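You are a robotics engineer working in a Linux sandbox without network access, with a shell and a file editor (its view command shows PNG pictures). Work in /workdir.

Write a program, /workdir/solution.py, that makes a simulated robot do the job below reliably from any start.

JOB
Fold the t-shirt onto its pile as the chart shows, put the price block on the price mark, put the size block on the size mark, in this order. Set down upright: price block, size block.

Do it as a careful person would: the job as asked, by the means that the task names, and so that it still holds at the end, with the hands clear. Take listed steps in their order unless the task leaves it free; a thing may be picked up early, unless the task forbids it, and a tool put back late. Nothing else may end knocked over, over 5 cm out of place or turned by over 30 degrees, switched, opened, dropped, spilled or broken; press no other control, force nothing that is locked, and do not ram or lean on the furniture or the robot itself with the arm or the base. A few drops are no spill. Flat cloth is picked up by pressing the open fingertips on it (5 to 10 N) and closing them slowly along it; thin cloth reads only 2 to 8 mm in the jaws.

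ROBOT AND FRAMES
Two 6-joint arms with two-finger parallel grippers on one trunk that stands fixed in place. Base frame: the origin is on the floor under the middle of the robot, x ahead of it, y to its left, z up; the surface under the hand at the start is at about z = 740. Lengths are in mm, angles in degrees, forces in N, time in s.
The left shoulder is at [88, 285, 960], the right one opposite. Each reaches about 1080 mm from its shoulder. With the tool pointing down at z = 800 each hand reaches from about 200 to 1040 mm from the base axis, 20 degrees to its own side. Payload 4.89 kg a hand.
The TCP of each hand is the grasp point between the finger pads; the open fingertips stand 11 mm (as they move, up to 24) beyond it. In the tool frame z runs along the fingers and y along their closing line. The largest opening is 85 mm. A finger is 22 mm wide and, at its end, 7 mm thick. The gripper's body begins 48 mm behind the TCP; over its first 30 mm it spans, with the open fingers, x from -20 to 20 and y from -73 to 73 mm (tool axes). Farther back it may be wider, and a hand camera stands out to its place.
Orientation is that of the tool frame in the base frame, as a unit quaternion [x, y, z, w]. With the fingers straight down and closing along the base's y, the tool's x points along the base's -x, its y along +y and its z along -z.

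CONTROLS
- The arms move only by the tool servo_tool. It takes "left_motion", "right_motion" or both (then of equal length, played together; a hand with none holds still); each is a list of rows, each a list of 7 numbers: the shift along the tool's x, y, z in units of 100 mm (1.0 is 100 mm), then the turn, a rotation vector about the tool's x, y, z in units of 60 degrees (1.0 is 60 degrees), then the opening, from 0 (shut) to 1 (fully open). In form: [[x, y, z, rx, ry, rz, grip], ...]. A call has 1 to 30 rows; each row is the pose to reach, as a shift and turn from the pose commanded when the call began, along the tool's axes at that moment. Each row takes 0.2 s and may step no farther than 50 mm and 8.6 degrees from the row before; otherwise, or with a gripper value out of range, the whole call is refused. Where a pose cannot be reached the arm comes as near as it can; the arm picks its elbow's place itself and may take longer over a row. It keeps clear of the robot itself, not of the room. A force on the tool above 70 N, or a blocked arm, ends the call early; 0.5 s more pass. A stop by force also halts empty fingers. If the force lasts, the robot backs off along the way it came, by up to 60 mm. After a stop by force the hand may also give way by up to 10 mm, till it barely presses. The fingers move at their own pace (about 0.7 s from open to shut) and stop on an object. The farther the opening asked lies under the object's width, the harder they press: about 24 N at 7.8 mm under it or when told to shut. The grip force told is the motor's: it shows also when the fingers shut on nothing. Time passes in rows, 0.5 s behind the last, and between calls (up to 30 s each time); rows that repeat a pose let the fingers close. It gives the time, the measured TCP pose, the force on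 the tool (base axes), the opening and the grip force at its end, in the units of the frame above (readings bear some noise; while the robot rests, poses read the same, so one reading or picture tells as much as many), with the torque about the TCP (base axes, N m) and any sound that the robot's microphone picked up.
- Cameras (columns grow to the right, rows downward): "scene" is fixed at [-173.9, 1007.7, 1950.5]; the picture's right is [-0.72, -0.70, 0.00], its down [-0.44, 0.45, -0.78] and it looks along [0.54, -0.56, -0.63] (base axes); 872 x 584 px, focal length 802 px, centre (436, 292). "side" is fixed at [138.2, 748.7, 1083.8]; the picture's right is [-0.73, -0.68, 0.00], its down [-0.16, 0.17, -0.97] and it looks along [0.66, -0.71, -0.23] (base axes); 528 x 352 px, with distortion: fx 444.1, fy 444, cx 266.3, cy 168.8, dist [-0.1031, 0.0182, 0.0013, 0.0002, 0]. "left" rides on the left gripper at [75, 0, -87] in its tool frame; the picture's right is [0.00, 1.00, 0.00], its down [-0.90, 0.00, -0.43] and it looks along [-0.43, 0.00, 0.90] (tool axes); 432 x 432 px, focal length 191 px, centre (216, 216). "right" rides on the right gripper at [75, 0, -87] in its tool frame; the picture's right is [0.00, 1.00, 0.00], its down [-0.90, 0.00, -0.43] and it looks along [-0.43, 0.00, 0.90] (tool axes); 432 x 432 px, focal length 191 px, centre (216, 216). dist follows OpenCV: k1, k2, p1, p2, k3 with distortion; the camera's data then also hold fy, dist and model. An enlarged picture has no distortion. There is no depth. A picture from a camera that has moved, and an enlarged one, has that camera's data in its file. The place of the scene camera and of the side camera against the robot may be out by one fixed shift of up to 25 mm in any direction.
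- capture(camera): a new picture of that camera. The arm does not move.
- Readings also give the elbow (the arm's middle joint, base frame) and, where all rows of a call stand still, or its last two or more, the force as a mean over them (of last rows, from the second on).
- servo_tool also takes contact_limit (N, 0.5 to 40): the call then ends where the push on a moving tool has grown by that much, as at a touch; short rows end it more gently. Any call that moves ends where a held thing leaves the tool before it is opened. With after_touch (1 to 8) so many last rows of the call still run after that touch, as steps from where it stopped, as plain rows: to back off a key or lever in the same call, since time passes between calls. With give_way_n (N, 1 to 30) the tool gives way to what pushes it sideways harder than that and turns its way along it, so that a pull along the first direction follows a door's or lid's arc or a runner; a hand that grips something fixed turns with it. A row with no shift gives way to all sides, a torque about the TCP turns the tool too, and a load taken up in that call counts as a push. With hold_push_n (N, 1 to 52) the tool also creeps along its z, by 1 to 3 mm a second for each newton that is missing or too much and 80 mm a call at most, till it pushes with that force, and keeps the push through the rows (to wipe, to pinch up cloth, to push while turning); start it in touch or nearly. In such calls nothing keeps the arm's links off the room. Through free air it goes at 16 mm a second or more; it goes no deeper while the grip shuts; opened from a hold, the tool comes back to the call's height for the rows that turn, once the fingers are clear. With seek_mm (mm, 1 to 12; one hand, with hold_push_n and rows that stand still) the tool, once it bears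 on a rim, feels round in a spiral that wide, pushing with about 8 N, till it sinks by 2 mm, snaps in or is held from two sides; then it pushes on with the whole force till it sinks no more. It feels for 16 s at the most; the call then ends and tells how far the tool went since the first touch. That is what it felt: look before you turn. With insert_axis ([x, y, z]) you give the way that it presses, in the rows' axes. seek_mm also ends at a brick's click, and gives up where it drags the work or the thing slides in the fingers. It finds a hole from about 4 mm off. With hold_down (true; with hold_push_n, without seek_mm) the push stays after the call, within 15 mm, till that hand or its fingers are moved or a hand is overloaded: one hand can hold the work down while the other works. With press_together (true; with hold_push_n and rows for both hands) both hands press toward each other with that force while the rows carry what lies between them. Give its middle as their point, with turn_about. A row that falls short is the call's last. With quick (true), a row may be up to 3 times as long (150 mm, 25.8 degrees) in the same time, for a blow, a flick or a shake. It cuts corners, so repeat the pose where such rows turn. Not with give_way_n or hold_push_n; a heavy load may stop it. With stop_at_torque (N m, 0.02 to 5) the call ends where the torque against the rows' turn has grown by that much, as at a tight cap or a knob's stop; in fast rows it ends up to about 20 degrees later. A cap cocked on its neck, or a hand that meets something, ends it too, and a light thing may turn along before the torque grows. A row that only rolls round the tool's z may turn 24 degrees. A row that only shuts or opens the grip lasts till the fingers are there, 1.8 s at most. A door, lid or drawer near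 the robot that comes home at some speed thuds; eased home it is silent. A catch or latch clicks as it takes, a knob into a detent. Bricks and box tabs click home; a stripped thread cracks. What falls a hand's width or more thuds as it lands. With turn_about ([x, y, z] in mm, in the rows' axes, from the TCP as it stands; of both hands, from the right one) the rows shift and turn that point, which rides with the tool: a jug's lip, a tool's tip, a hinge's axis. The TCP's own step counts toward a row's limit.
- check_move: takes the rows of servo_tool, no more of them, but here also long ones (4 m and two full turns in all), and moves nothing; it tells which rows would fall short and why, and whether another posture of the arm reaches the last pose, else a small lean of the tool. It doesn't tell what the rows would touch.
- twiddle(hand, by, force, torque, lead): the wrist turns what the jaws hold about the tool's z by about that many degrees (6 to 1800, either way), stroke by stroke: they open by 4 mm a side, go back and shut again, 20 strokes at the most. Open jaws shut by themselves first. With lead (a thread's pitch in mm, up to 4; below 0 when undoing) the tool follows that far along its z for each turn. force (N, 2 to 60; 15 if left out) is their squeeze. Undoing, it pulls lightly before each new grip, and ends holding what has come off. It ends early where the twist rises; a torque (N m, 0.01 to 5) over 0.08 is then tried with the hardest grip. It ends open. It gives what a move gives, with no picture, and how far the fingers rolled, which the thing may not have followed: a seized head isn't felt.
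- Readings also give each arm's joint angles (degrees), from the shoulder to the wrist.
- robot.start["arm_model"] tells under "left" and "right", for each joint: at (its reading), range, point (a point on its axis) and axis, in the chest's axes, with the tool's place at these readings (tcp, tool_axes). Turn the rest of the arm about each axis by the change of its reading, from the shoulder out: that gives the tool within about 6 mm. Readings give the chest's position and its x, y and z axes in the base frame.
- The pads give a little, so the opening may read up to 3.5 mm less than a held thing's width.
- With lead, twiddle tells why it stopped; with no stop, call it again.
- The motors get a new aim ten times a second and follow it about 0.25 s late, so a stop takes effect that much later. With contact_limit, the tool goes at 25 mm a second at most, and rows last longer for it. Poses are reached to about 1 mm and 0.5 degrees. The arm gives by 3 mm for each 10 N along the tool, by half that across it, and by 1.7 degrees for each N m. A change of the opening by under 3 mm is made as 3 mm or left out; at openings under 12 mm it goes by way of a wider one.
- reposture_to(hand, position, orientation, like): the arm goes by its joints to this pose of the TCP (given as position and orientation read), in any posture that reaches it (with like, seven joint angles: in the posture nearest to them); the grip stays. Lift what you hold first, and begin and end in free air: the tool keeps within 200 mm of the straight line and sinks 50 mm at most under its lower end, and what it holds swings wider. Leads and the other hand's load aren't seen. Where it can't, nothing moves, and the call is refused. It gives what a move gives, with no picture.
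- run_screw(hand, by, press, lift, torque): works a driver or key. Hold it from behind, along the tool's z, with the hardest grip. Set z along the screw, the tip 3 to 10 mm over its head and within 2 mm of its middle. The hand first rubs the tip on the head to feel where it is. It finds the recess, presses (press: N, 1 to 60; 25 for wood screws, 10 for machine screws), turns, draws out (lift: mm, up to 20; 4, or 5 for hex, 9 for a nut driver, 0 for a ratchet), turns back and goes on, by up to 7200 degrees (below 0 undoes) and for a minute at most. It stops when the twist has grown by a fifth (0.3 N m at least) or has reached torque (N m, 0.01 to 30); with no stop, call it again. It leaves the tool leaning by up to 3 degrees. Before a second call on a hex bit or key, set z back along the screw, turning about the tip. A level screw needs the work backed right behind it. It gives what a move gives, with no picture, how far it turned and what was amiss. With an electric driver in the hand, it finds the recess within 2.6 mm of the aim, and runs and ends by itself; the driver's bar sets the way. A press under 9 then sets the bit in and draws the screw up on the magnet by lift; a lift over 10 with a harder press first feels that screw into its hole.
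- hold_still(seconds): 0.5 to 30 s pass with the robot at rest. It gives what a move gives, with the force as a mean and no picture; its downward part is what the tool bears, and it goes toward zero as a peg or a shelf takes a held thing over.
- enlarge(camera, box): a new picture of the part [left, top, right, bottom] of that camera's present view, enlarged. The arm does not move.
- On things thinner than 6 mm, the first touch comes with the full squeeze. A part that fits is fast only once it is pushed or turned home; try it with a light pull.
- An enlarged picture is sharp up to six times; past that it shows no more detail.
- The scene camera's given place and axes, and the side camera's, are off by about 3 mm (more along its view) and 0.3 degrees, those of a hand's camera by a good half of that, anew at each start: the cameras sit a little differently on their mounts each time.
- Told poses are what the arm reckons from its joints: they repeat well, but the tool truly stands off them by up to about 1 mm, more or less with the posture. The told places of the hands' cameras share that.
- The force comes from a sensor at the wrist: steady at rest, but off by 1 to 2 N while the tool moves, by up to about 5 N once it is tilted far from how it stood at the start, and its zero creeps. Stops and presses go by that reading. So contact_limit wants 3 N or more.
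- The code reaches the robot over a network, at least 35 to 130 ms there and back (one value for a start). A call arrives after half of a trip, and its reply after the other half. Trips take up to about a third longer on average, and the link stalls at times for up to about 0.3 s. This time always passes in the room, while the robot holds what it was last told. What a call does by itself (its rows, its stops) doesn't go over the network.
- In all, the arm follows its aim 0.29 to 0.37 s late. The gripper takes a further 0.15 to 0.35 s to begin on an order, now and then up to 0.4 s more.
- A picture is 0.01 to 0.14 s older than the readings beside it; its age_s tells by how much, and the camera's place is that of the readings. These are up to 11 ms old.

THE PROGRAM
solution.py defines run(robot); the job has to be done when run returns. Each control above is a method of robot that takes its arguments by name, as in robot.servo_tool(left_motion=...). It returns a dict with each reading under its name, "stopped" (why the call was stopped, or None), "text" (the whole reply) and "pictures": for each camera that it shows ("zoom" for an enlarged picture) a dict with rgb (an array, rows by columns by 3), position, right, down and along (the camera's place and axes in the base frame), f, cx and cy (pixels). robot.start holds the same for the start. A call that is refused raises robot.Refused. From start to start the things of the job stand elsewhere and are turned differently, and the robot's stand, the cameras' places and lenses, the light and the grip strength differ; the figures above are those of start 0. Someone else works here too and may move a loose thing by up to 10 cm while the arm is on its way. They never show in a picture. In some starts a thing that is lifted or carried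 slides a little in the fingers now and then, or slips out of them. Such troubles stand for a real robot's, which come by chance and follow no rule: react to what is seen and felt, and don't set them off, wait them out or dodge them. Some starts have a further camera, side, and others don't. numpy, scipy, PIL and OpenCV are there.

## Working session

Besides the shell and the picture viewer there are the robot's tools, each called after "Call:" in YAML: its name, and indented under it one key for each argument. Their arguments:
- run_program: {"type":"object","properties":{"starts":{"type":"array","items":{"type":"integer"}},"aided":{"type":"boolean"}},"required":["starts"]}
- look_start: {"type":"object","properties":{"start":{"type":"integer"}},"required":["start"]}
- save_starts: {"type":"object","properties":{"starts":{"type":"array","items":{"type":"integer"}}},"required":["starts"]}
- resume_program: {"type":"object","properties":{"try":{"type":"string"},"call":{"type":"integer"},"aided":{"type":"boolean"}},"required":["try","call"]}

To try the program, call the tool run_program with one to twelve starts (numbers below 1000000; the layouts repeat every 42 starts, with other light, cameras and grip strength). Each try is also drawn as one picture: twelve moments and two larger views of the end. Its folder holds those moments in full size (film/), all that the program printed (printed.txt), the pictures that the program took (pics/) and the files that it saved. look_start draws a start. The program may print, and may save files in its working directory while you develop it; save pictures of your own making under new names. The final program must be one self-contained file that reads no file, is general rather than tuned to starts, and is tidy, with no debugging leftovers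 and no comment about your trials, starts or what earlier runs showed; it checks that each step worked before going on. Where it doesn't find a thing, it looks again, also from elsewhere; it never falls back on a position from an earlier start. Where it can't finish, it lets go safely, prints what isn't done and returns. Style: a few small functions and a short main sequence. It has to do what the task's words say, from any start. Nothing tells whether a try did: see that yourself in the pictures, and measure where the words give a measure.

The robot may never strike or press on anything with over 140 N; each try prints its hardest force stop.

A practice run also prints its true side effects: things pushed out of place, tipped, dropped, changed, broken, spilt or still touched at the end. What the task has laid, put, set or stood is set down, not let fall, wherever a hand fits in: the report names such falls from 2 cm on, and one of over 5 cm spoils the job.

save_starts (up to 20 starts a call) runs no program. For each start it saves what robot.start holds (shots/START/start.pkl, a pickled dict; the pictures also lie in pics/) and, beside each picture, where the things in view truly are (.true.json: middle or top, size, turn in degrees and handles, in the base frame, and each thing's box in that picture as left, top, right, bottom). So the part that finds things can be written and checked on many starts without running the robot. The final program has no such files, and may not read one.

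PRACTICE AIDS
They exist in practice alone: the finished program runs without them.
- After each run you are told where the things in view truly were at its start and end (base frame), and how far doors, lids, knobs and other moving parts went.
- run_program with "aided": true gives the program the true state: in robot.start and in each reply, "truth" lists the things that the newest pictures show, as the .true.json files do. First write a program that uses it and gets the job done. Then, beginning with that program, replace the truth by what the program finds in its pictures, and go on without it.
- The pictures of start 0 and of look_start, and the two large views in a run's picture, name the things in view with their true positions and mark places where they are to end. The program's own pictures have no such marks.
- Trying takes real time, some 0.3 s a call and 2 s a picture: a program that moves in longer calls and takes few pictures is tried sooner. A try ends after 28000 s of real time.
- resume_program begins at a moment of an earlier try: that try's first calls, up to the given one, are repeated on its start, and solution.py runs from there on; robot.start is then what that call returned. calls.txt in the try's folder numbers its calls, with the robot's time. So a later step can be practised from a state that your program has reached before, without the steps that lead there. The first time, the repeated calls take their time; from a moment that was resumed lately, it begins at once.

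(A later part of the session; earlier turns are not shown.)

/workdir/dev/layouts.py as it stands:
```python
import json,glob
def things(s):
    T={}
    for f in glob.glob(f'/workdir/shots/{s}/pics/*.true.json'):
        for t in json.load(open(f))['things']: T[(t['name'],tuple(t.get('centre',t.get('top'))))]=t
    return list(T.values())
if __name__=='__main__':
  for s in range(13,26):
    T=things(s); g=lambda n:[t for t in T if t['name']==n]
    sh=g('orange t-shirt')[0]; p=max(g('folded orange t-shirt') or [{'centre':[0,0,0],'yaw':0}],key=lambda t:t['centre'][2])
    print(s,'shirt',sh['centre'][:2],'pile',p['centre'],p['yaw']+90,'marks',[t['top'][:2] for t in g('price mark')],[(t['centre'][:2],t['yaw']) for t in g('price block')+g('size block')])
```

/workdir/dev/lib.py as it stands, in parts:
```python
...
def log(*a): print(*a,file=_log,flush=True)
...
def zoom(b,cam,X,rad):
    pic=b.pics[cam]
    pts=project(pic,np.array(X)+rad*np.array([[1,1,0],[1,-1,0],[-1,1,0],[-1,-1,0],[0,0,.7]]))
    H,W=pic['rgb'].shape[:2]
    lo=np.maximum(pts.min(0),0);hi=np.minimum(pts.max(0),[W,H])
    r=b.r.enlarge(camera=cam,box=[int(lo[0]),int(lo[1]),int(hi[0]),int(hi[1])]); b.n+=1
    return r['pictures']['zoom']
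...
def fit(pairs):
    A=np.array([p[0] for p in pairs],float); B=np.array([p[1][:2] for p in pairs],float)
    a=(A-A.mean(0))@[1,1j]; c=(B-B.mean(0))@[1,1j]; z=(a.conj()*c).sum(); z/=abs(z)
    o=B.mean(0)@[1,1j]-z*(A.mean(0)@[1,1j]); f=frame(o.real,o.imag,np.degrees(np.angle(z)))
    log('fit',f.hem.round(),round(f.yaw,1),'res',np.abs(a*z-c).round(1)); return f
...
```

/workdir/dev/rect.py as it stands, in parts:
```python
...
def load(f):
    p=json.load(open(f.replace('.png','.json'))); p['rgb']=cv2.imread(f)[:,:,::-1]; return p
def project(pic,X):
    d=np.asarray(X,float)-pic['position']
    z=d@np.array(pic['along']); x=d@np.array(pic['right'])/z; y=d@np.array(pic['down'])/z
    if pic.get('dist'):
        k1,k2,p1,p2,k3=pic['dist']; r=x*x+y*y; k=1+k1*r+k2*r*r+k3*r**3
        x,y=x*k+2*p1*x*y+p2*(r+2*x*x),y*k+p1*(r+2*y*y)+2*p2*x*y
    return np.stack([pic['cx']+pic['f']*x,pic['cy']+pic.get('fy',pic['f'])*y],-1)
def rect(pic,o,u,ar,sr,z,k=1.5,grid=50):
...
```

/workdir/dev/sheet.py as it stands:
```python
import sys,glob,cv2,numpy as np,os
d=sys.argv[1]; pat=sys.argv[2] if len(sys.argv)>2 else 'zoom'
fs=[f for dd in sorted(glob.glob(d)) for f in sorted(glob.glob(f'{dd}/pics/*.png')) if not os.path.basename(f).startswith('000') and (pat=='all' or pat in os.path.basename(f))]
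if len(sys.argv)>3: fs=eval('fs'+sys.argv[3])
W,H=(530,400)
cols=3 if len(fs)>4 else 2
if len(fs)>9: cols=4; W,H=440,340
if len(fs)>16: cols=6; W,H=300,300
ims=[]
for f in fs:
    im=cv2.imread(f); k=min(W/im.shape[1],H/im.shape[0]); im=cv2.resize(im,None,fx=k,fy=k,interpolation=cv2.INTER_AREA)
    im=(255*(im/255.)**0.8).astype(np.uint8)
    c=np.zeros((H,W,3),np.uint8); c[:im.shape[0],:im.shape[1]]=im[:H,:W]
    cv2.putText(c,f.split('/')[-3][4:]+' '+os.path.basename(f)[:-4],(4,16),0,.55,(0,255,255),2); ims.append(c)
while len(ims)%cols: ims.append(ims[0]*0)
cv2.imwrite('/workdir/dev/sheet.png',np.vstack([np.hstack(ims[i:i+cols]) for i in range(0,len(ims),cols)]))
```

```bash
cd /workdir; ls runs/015_start2 runs/015_start2/pics runs/014_start3 runs/014_start3/pics; python dev/sheet.py 'runs/015*' all '[::1]' ; cat shots/2/pics/000_scene.true.json | head -c 3500
```

```text
runs/014_start3:
calls.txt
film
film.png
log.txt
pics
printed.txt
solution.py

runs/014_start3/pics:
076_scene.json
076_scene.png
083_zoom.json
083_zoom.png
086_side.json
086_side.png
087_scene.json
087_scene.png
089_side.json
089_side.png
090_scene.json
090_scene.png
092_side.json
092_side.png
093_scene.json
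093_scene.png
096_left.json
096_left.png
097_zoom.json
097_zoom.png
100_zoom.json
100_zoom.png
102_zoom.json
102_zoom.png

runs/015_start2:
calls.txt
film
film.png
log.txt
pics
printed.txt
solution.py

runs/015_start2/pics:
000_left.json
000_left.png
000_right.json
000_right.png
000_scene.json
000_scene.png
000_side.json
000_side.png
002_left.json
002_left.png
003_right.json
003_right.png
004_zoom.json
004_zoom.png
005_zoom.json
005_zoom.png
006_left.json
006_left.png
008_left.json
008_left.png
009_zoom.json
009_zoom.png
{"time_s": 0.0, "things": [{"name": "orange t-shirt", "centre": [867.0, -300.0, 742.0], "corners": [[634.0, -465.0, 742.0], [980.0, -554.0, 743.0], [984.0, -49.0, 743.0], [637.0, -132.0, 742.0]], "top_z": 748.0, "own_corners": [[634.0, -465.0, 742.0], [637.0, -132.0, 742.0], [984.0, -49.0, 743.0], [980.0, -554.0, 743.0]], "lies_open": 1.0, "neck": [1070.0, -302.0, 742.0], "box": [458, 304, 787, 584]}, {"name": "price block", "centre": [702.0, 196.0, 757.0], "size": [55.0, 28.0, 34.0], "yaw": -77.0, "tilt": 0, "foot_top_z": [740.0, 774.0], "box": [313, 280, 347, 314]}, {"name": "price mark", "top": [647.0, 140.0, 740.0], "size": [84.0, 62.0], "yaw": -90.0}, {"name": "size block", "centre": [765.0, 307.0, 757.0], "size": [55.0, 28.0, 34.0], "yaw": 42.0, "tilt": 0, "foot_top_z": [740.0, 774.0], "box": [312, 235, 333, 267]}, {"name": "size mark", "top": [647.0, 45.0, 740.0], "size": [84.0, 62.0], "yaw": -90.0}, {"name": "folded orange t-shirt", "centre": [878.0, 70.0, 792.0], "size": [189.0, 229.0, 21.0], "yaw": -89.0, "tilt": 0, "foot_top_z": [782.0, 802.0], "box": [377, 228, 476, 292]}, {"name": "folded orange t-shirt", "centre": [891.0, 70.0, 771.0], "size": [189.0, 229.0, 21.0], "yaw": -88.0, "tilt": 0, "foot_top_z": [758.0, 783.0]}, {"name": "folded orange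 t-shirt", "centre": [882.0, 73.0, 750.0], "size": [189.0, 229.0, 21.0], "yaw": -91.0, "tilt": 0, "foot_top_z": [738.0, 762.0], "box": [377, 287, 385, 301]}]}
```

View /workdir/start0/pics/000_scene.png

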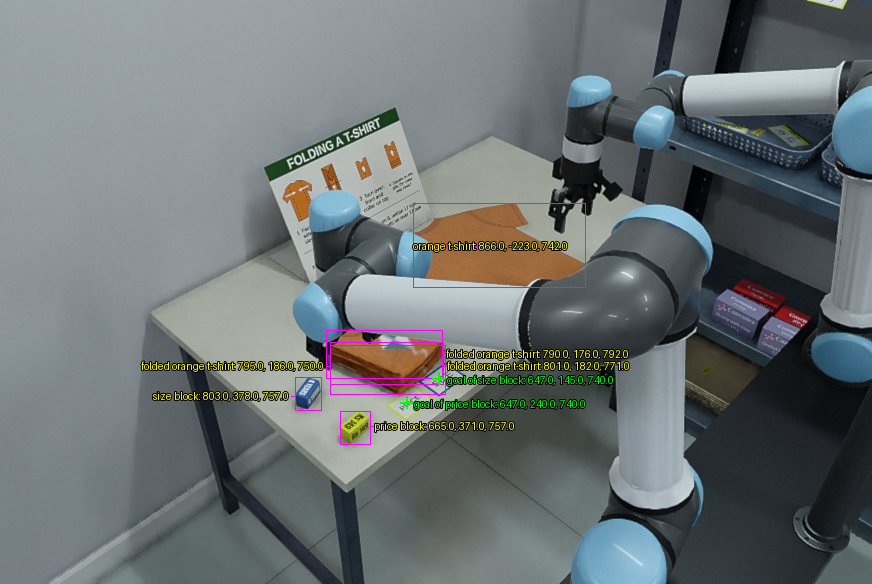

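```bash
cd /workdir; python - <<'E'
import cv2,glob,numpy as np
ims=[]
for s in (2,4,5,10,11,13,17,19,21,25):
    ims.append(cv2.imread(f'runs/015_start{s}/pics/004_zoom.png'))
ims+= [ims[0]*0]*2
cv2.imwrite('dev/sheet.png',np.vstack([np.hstack(ims[i:i+4]) for i in range(0,12,4)]))
ims=[]
for s in (2,4,5,10,11,13,17,19,21,25):
    ims.append(cv2.imread(f'runs/015_start{s}/pics/003_right.png'))
ims+= [ims[0]*0]*2
cv2.imwrite('dev/t.png',np.vstack([np.hstack(ims[i:i+4]) for i in range(0,12,4)]))
E
```

```text
(no output)
```

View /workdir/dev/sheet.png

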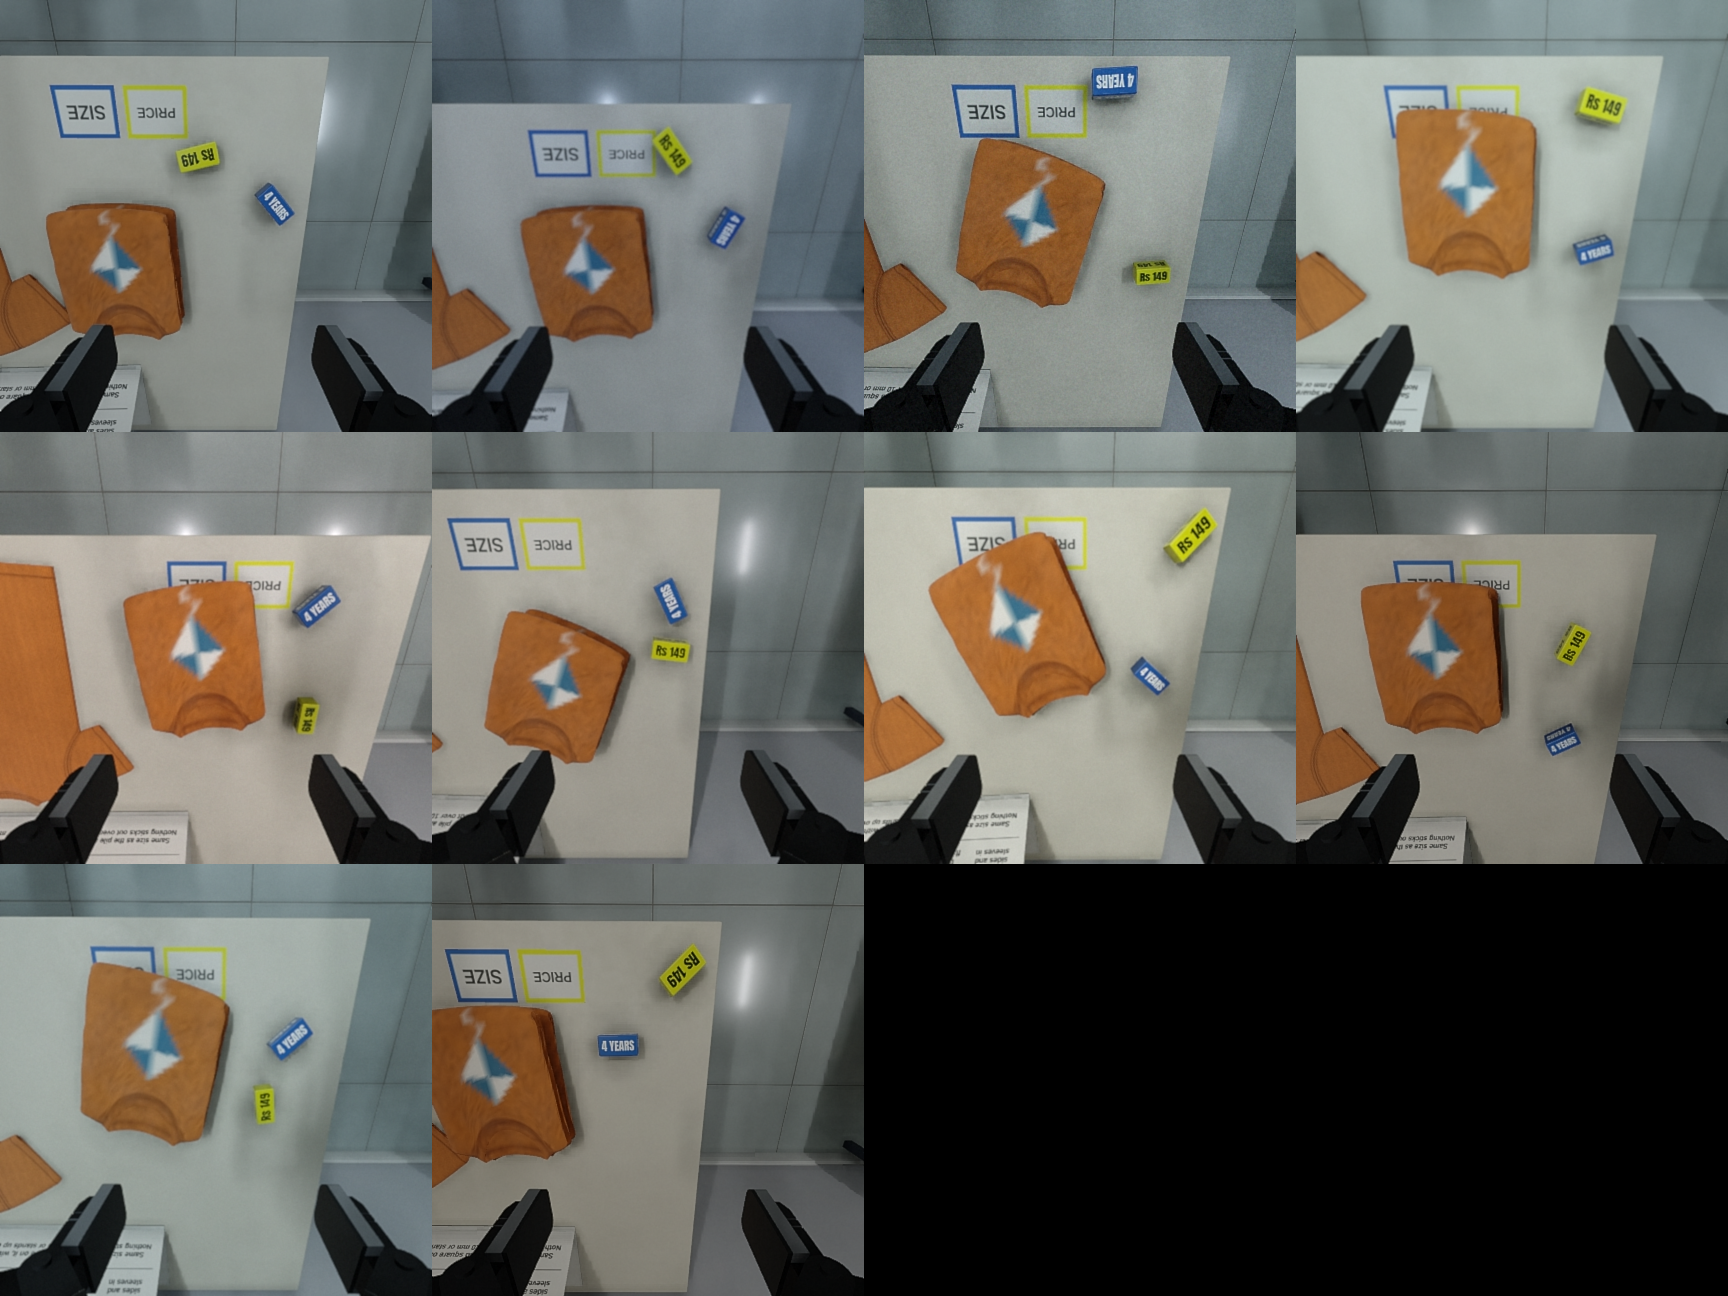

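View /workdir/dev/t.png

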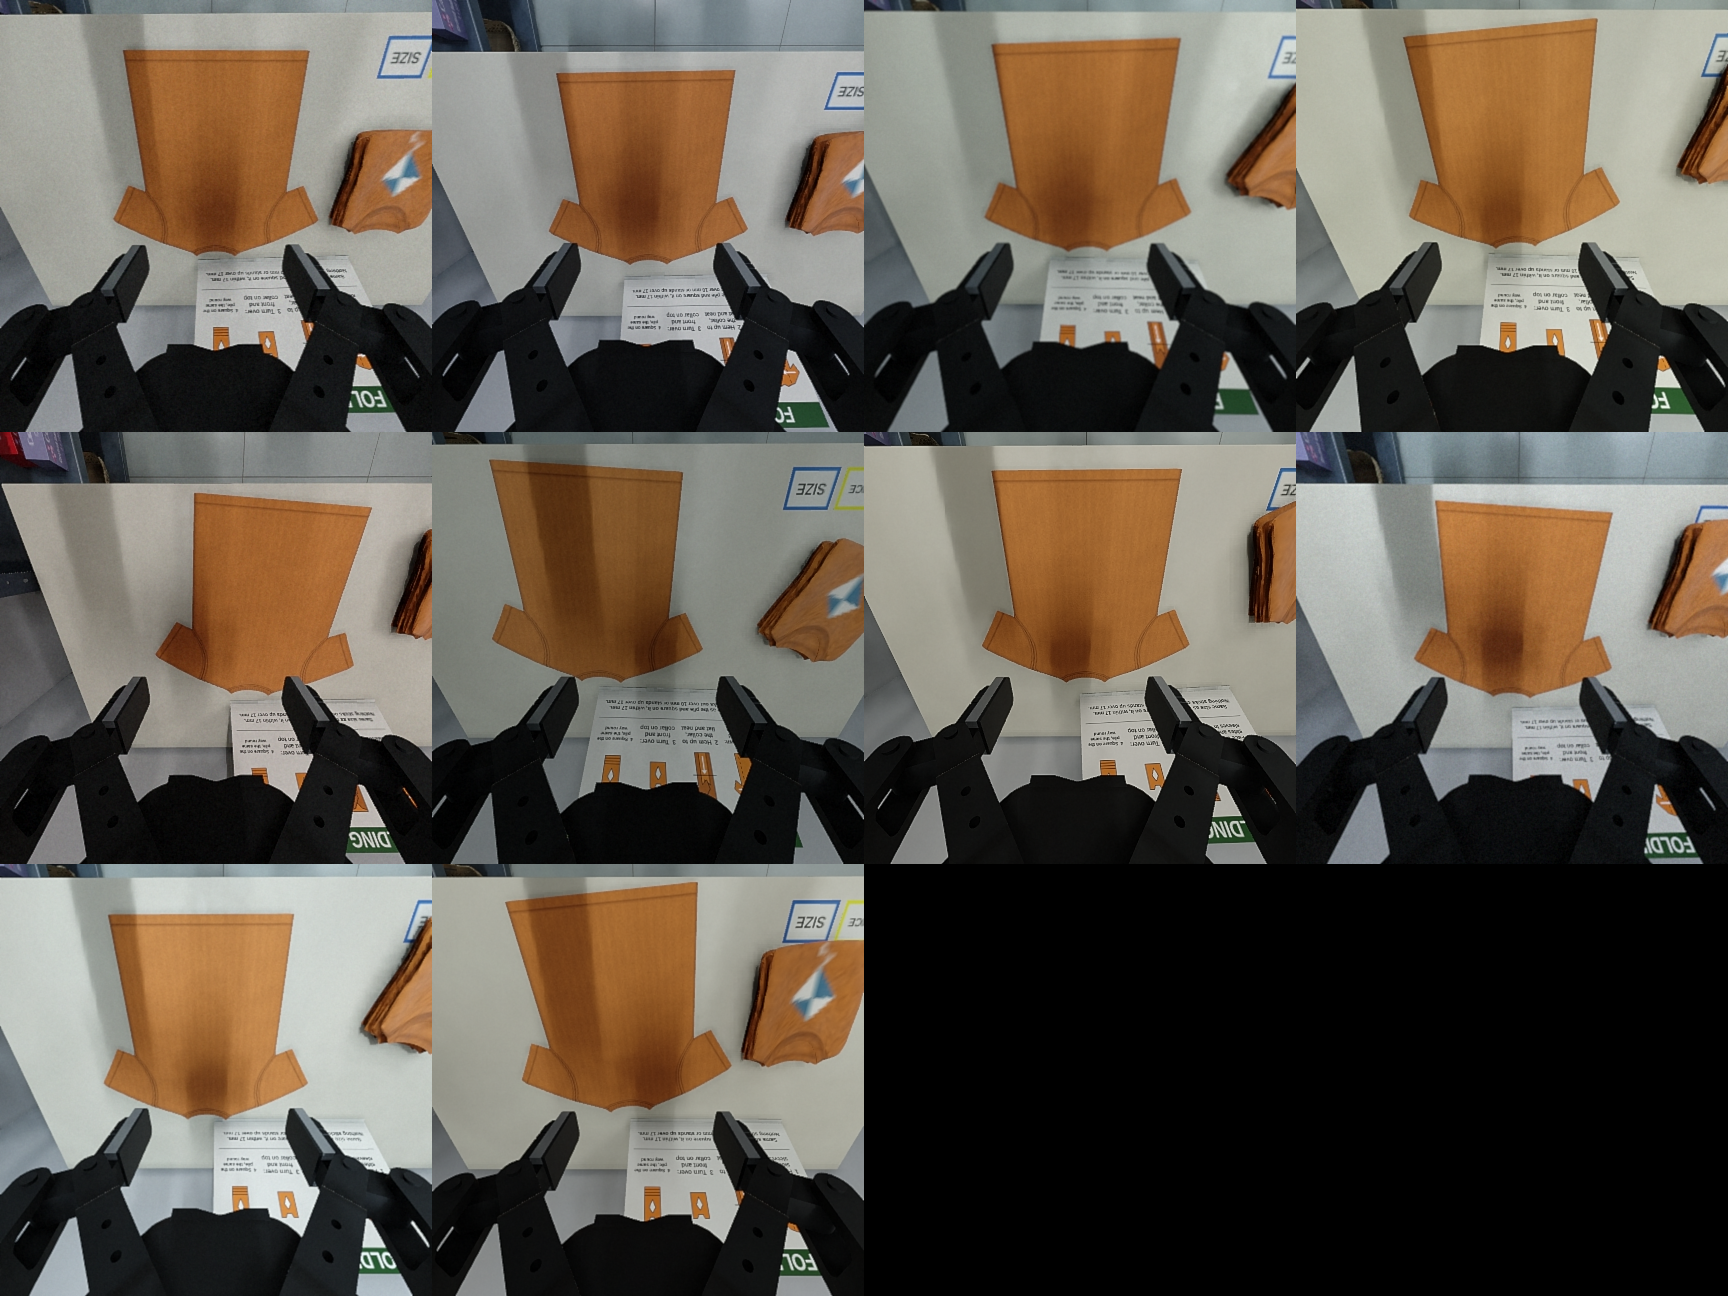

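```bash
mkdir -p /workdir/src; cd /workdir/src
cat > a_head.py <<'E'
"""Fold a t-shirt onto its pile as the chart shows, then set the price and size blocks on their marks.

Lengths are in mm, angles in degrees and forces in N. A height called z counts from the table top.
"""
from collections import namedtuple

import cv2
import numpy as np
from scipy import ndimage, optimize
from scipy.spatial.transform import Rotation

TABLE = 740.0
X, Y, UP = np.eye(3)
ARM_BASE = {"left": (60, 420), "right": (60, -420)}
PARKING = {"left": (560, 170, 1000), "right": (560, -420, 1000)}
OPEN = 85.0

# The flat shirt's left half as (distance from the hem, distance from the middle).
HALF_SHIRT = [(0, 0), (0, 164), (261, 167), (248, 204), (336, 259), (344, 252), (398, 160),
              (434, 68), (446, 53), (433, 20), (431, 0)]
PILE = (229, 189, 62)
BLOCK = (55, 28, 34)
MARK = (62, 84)
COLOUR = {"price": "yellow", "size": "blue"}

# Plan views have one pixel a millimetre, with rows along x and columns along y.
PLAN_CORNER, PLAN_SIZE = np.array([480, -900]), (720, 1500)

Pose = namedtuple("Pose", "position rotation opening")


class Unfinished(Exception):
    """A step could not be done."""


# ---------------------------------------------------------------- geometry

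def turn(axis, angle):
    return Rotation.from_rotvec(np.asarray(axis) * angle, degrees=True).as_matrix()


class Frame:
    """A place and heading on the table. Called with (along, to the left, z), it gives that point."""

    def __init__(self, origin, yaw=0.0):
        self.origin, self.yaw = np.array([origin[0], origin[1], TABLE]), float(yaw)
        self.axes = turn(UP, yaw)

    def __call__(self, along, left=0.0, z=0.0):
        return self.origin + self.axes @ (along, left, z)

    def to_base(self, points):
        return np.asarray(points) @ self.axes[:2, :2].T + self.origin[:2]

    def to_local(self, points):
        return (np.asarray(points)[..., :2] - self.origin[:2]) @ self.axes[:2, :2]


def trace(corners, step=4):
    """Evenly spaced points along a line through the corners."""
    corners = np.array(corners, float)
    run = np.r_[0, np.cumsum(np.linalg.norm(np.diff(corners, axis=0), axis=1))]
    return np.column_stack([np.interp(np.arange(0, run[-1], step), run, c) for c in corners.T])


def rectangle(length, width, step=4):
    return trace(np.array([(1, 1), (1, -1), (-1, -1), (-1, 1), (1, 1)]) * (length / 2, width / 2), step)


SHIRT = trace(HALF_SHIRT + [(along, -left) for along, left in HALF_SHIRT[::-1]])


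E
cat > b_vision.py <<'E'
# ---------------------------------------------------------------- reading pictures

def plan_view(picture, z=0.0):
    """The picture laid onto the level plane at height z, balanced so that the table is white."""
    rgb = cv2.GaussianBlur(picture["rgb"].astype(np.float32), (0, 0), 0.7) + 2
    lens = [[picture["f"], 0, picture["cx"] - 0.5], [0, picture["f"], picture["cy"] - 0.5], [0, 0, 1]]
    axes = np.array([picture["right"], picture["down"], picture["along"]])
    corner = np.array([*PLAN_CORNER, TABLE + z]) - picture["position"]
    plan = cv2.warpPerspective(rgb, lens @ axes @ np.column_stack([Y, X, corner]), PLAN_SIZE[::-1],
                               flags=cv2.INTER_LINEAR | cv2.WARP_INVERSE_MAP)
    sample = plan[::6, ::6].reshape(-1, 3)
    pale = sample[(np.ptp(sample, axis=1) < 0.3 * sample.mean(axis=1)) & (sample.min(axis=1) > 50)]
    return plan / (np.median(pale, axis=0) if len(pale) > 50 else 160)


def coloured(plan, colour, strength=0.27):
    red, green, blue = np.moveaxis(plan, 2, 0)
    if colour == "orange":
        return (red - blue > strength * (red + blue)) & (green < 0.82 * red) & (red > 0.12)
    if colour == "yellow":
        return (green - blue > strength * (green + blue)) & (green > 0.88 * red) & (green > 0.15)
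    return (blue - red > strength * (blue + red)) & (blue > 1.1 * green) & (blue > 0.2)


def morph(mask, operation, size):
    disc = cv2.getStructuringElement(cv2.MORPH_ELLIPSE, (size, size))
    return cv2.morphologyEx(mask.astype(np.uint8), operation, disc).astype(bool)


def patches(mask, least_area):
    """The outlines, in base x and y, of the mask's larger patches."""
    found = cv2.findContours(mask.astype(np.uint8), cv2.RETR_EXTERNAL, cv2.CHAIN_APPROX_NONE)[0]
    return [c[:, 0, ::-1] + PLAN_CORNER.astype(float) for c in found if cv2.contourArea(c) > least_area]


def filled(outline):
    corners = np.round(outline - PLAN_CORNER)[:, ::-1].astype(np.int32)
    return cv2.fillPoly(np.zeros(PLAN_SIZE, np.uint8), [corners], 1).astype(bool)


def middle(outline):
    return np.argwhere(filled(outline)).mean(axis=0) + PLAN_CORNER


def sample(image, points):
    return ndimage.map_coordinates(image.astype(float, copy=False), (points - PLAN_CORNER).T, order=1)


def cloth_outline(plan, near):
    """The outline of the orange patch nearest to a point, or None."""
    outlines = patches(morph(coloured(plan, "orange"), cv2.MORPH_OPEN, 7), 15000)
    return min(outlines, key=lambda o: np.linalg.norm(middle(o) - near[:2]), default=None)


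def fit_shape(outline, shape, guesses):
    """The frame that lays the shape's points onto the outline, and the share of them that lie on it."""
    inside = filled(outline)
    distance = ndimage.distance_transform_edt(~inside) - ndimage.distance_transform_edt(inside)

    def misses(p):
        return sample(distance, Frame(p, p[2]).to_base(shape))

    fits = []
    for guess in guesses:
        p = [*guess.origin[:2], guess.yaw]
        for scale in (20, 3):
            p = optimize.least_squares(misses, p, loss="cauchy", f_scale=scale, x_scale=(4, 4, 1)).x
        fits.append((Frame(p, p[2]), np.mean(abs(misses(p)) < 10)))
    return max(fits, key=lambda fit: fit[1])


def table_edge(picture):
    """The x of the table's near edge: the colour step that runs right across the picture."""
    plan = plan_view(picture)[:260, ::5]
    usable = ndimage.binary_erosion((plan.min(axis=2) > 0.1) & ~coloured(plan, "orange"), np.ones((13, 1)))
    step = np.linalg.norm(ndimage.gaussian_filter1d(np.log(plan + 0.05), 3, axis=0, order=1), axis=2)
    return PLAN_CORNER[0] + int(np.argmax(np.percentile(step * usable, 85, axis=1)))


def find_shirt(picture, near, shape=SHIRT, yaw=0.0):
    """The frame at the middle of the hem, and the cloth's outline; None if no such shape shows."""
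    outline = cloth_outline(plan_view(picture, 3), near)
    if outline is None:
        return None
    guesses = [Frame(Frame(middle(outline), yaw + off)(-230), yaw + off) for off in (0, -20, 20)]
    frame, share = fit_shape(outline, shape, guesses)
    return (frame, outline) if share > 0.7 else None


def footprint(picture, colour, heights):
    """Where an upright thing of that colour stands: what its silhouettes at these heights share."""
    masks = [morph(coloured(plan_view(picture, z), colour), cv2.MORPH_CLOSE, 9) for z in heights]
    return np.logical_and.reduce([ndimage.binary_fill_holes(mask) for mask in masks])


def find_pile(picture):
    """The frame at the pile's middle, heading for its collars, or None."""
    solid = morph(footprint(picture, "orange", (PILE[2] - 10,)), cv2.MORPH_OPEN, 41)
    fits = [fit_shape(outline, rectangle(*PILE[:2]), [Frame(middle(outline), yaw) for yaw in (0, -25, 25)])
            for outline in patches(solid, 30000)]
    frame, share = max(fits, key=lambda fit: fit[1], default=(None, 0))
    return frame if share > 0.6 else None


def find_block(picture, name):
    """The block's frame, heading along its long side, and its footprint's size; or None."""
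    solid = morph(footprint(picture, COLOUR[name], (2, BLOCK[2] - 1)), cv2.MORPH_OPEN, 13)
    for outline in sorted(patches(solid, 700), key=len, reverse=True):
        centre, size, yaw = cv2.minAreaRect(outline.astype(np.float32))
        if 45 < max(size) < 68 and 20 < min(size) < 42:
            return Frame(centre, yaw if size[0] > size[1] else yaw + 90), sorted(size)[::-1]
    return None


def find_mark(picture, name):
    """The middle of the mark's printed frame, of which a part may be hidden; or None."""
    mask = coloured(plan_view(picture), COLOUR[name], 0.15)
    mask &= ~morph(morph(morph(mask, cv2.MORPH_CLOSE, 9), cv2.MORPH_OPEN, 15), cv2.MORPH_DILATE, 7)
    pattern = np.pad(np.pad(np.zeros(np.subtract(MARK, 10), np.float32), 5, constant_values=1), 4)
    score = cv2.filter2D(mask.astype(np.float32), -1, pattern / pattern.sum())
    score = cv2.GaussianBlur(score, (0, 0), 1.5)
    best = np.unravel_index(np.argmax(score), score.shape)
    return best + PLAN_CORNER if score[best] > 0.2 else None


E
cat > ../dev/tv.py <<'E'
import sys,time; sys.path.insert(0,'/workdir/dev')
from rect import load
from layouts import things
exec(open('/workdir/src/a_head.py').read()+open('/workdir/src/b_vision.py').read())
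np.set_printoptions(precision=1,suppress=True)
for s in (2,4,5,10,11,13,17,19,21,25):
    T=things(s); g=lambda n:[t for t in T if t['name']==n]; d=f'/workdir/runs/015_start{s}/pics/'
    t0=time.time()
    pr=load(d+'003_right.png'); pl=load(d+'002_left.png'); zl=load(d+'004_zoom.png'); zp=load(d+'009_zoom.png')
    sh=g('orange t-shirt')[0]; c=np.array(sh['own_corners']); hem=(c[0]+c[1])/2; u=np.array(sh['neck'])-hem
    f,o=find_shirt(pr,np.array([830,-300]))
    out=[s,'edge',table_edge(pr)-g('price mark')[0]['top'][0]+60,table_edge(pl)-g('price mark')[0]['top'][0]+60,'shirt',(f.origin-hem)[:2],round(f.yaw-np.degrees(np.arctan2(u[1],u[0])),1)]
    p=max(g('folded orange t-shirt'),key=lambda t:t['centre'][2])
    for pic in (pl,zl,zp):
        f=find_pile(pic); out+=['pile',None if f is None else (f.to_local(np.array(p['centre']))*-1,round(f.yaw-p['yaw']-90,1))]
    print(*out); out=['   ']
    for n in('price','size'):
        for pic in (pl,zl):
            r=find_block(pic,n); t=g(n+' block')[0]
            out+=[n[0],None if r is None else f"{(r[0].origin-t['centre'])[:2]} {(r[0].yaw-t['yaw']+90)%180-90:.0f} {np.round(r[1])}"]
            r=find_mark(pic,n); out+=['m',None if r is None else r-np.array(g(n+' mark')[0]['top'][:2])]
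    print(*out,round(time.time()-t0,1))
E
python ../dev/tv.py | sed 's/array//g; s/np.float64//g'
```

```text
2 edge -11.0 -73.0 shirt [1.9 0.4] 0.2 pile None pile (([-4.1,  2.1]), -0.9) pile (([2.3, 1. ]), -4.3)
    p [0.7 0.7] 0 [54. 28.] m [0. 0.] p [0.6 0.7] -0 [55. 28.] m [1. 0.] s None m [0. 0.] s [1.6 1. ] -0 [50. 27.] m [0. 0.] 1.5
4 edge -2.0 0.0 shirt [0.5 0.9] 0.0 pile (([768.3, 421.2]), -0.5) pile (([-2.6, -1.6]), 0.7) pile (([811.6, 330.6]), 30.2)
    p [ 0.8 -1.2] 4 [56. 29.] m [2. 0.] p None m [2. 0.] s None m [2. 0.] s None m [2. 0.] 1.5
5 edge -12.0 -73.0 shirt [-1.7  1.6] -0.1 pile (([760.7, 272.8]), -9.5) pile (([-420.8,  597.7]), -86.9) pile (([ 627.6, -488.5]), 41.8)
    p [-0.7 -1.3] 2 [52. 24.] m [ 0. -2.] p [-1.2 -1.9] 2 [52. 27.] m [ 0. -2.] s [-1.4 -1.5] 0 [52. 23.] m [ 0. -1.] s [-1.7 -1.8] -0 [52. 23.] m [ 0. -2.] 1.5Traceback (most recent call last):
  File "/workdir/src/../dev/tv.py", line 9, in <module>
    pr=load(d+'003_right.png'); pl=load(d+'002_left.png'); zl=load(d+'004_zoom.png'); zp=load(d+'009_zoom.png')
                                                                                         ~~~~^^^^^^^^^^^^^^^^^^
  File "/workdir/dev/rect.py", line 3, in load
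    p=json.load(open(f.replace('.png','.json'))); p['rgb']=cv2.imread(f)[:,:,::-1]; return p
                ~~~~^^^^^^^^^^^^^^^^^^^^^^^^^^^
FileNotFoundError: [Errno 2] No such file or directory: '/workdir/runs/015_start10/pics/009_zoom.json'
```

```bash
cd /workdir; ls runs/015_start10/pics; cat > dev/tv2.py <<'E'
import sys,time,glob; sys.path.insert(0,'/workdir/dev')
from rect import load
exec(open('/workdir/src/a_head.py').read()+open('/workdir/src/b_vision.py').read())
ims=[]
for s in (4,5,19):
    d=f'/workdir/runs/015_start{s}/pics/'
    for f in (d+'002_left.png',sorted(glob.glob(d+'*zoom.png'))[-1]):
        p=plan_view(load(f),20); im=np.clip(p*170,0,255).astype(np.uint8)
        m=im.copy()//2
        m[coloured(p,'orange')]=(255,0,0); m[coloured(p,'yellow')]=(255,255,0); m[coloured(p,'blue')]=(0,0,255)
        ims.append(np.vstack([im[:,700:],m[:,700:]])[::-1,::-1,::-1])
cv2.imwrite('/workdir/dev/t.png',cv2.resize(np.hstack(ims),None,fx=.4,fy=.4,interpolation=cv2.INTER_AREA))
E
python dev/tv2.py
```

```text
000_left.json
000_left.png
000_right.json
000_right.png
000_scene.json
000_scene.png
000_side.json
000_side.png
002_left.json
002_left.png
003_right.json
003_right.png
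004_zoom.json
004_zoom.png
005_zoom.json
005_zoom.png
006_left.json
006_left.png
009_left.json
009_left.png
010_zoom.json
010_zoom.png
```

View /workdir/dev/t.png

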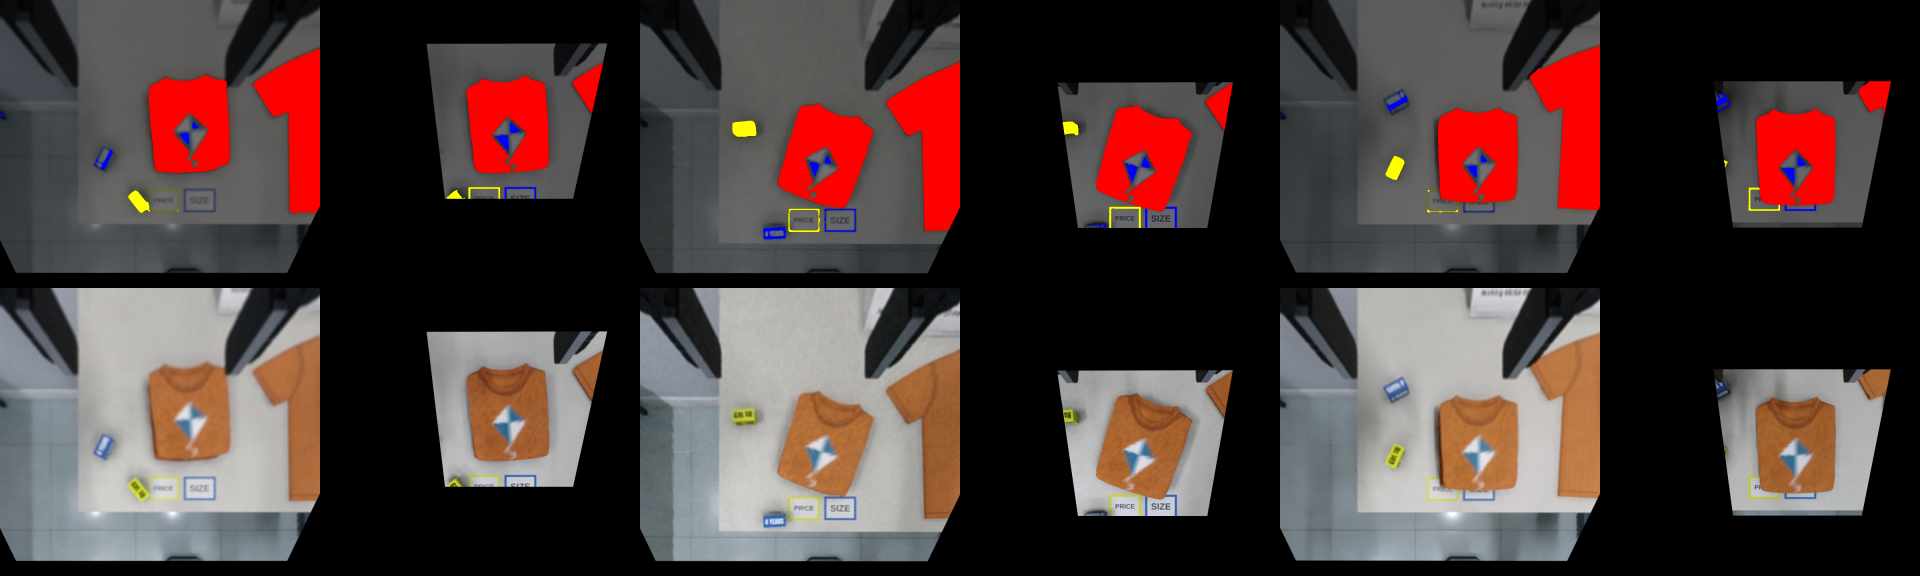

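```bash
cd /workdir; cat > dev/tv2.py <<'E'
import sys,time,glob; sys.path.insert(0,'/workdir/dev')
from rect import load,rect
from layouts import things
import numpy as np,cv2
ims=[]
for s in (2,4,5,10,11,13,17,19):
    d=f'/workdir/runs/015_start{s}/pics/'
    P=sorted([t for t in things(s) if t['name'].startswith('folded')],key=lambda t:-t['centre'][2]); p=P[0]; a=np.radians(p['yaw']+90)
    u=np.array([np.cos(a),np.sin(a)]); v=np.array([-u[1],u[0]])
    print(s,[(np.round([(np.array(q['centre'])-p['centre'])[:2]@u,(np.array(q['centre'])-p['centre'])[:2]@v]).tolist(),q['yaw']-p['yaw']) for q in P[1:]])
    im=rect(load(sorted(glob.glob(d+'*zoom.png'))[-1]),p['centre'],u,(-150,150),(-125,125),793,k=1.8,grid=0)
    cv2.rectangle(im,(int((125-94.5)*1.8),int((150-114.5)*1.8)),(int((125+94.5)*1.8),int((150+114.5)*1.8)),(0,255,0),1)
    ims.append(im)
cv2.imwrite('/workdir/dev/t.png',np.vstack([np.hstack(ims[:4]),np.hstack(ims[4:])]))
E
python dev/tv2.py
```

```text
2 [([13.0, -0.0], 1.0), ([4.0, 3.0], -2.0)]
4 [([12.0, 2.0], 1.0), ([6.0, 6.0], -2.0)]
5 [([10.0, -4.0], 1.0)]
10 [([11.0, -3.0], 1.0), ([4.0, -1.0], -2.0)]
11 [([13.0, 4.0], 1.0)]Traceback (most recent call last):
  File "/workdir/dev/tv2.py", line 8, in <module>
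    P=sorted([t for t in things(s) if t['name'].startswith('folded')],key=lambda t:-t['centre'][2]); p=P[0]; a=np.radians(p['yaw']+90)
                                                                                                       ~^^^
IndexError: list index out of range
```

View /workdir/dev/t.png

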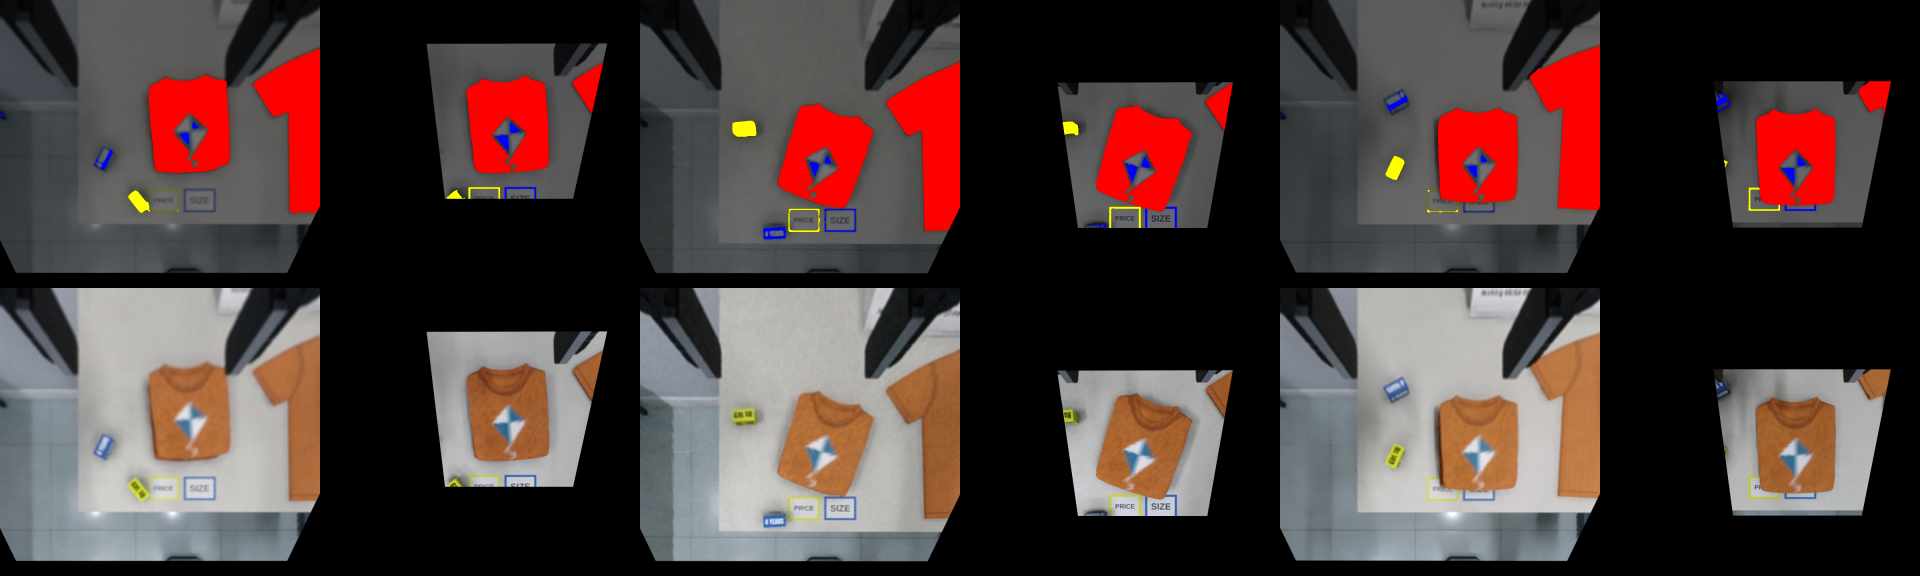

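```bash
cd /workdir; sed -i 's/(2,4,5,10,11,13,17,19)/(2,4,5,10,11,21,17,19)/' dev/tv2.py; python dev/tv2.py
```

```text
2 [([13.0, -0.0], 1.0), ([4.0, 3.0], -2.0)]
4 [([12.0, 2.0], 1.0), ([6.0, 6.0], -2.0)]
5 [([10.0, -4.0], 1.0)]
10 [([11.0, -3.0], 1.0), ([4.0, -1.0], -2.0)]
11 [([13.0, 4.0], 1.0)]
21 []
17 [([10.0, -5.0], 1.0), ([4.0, 2.0], -1.0)]
19 [([13.0, -1.0], 1.0)]
```

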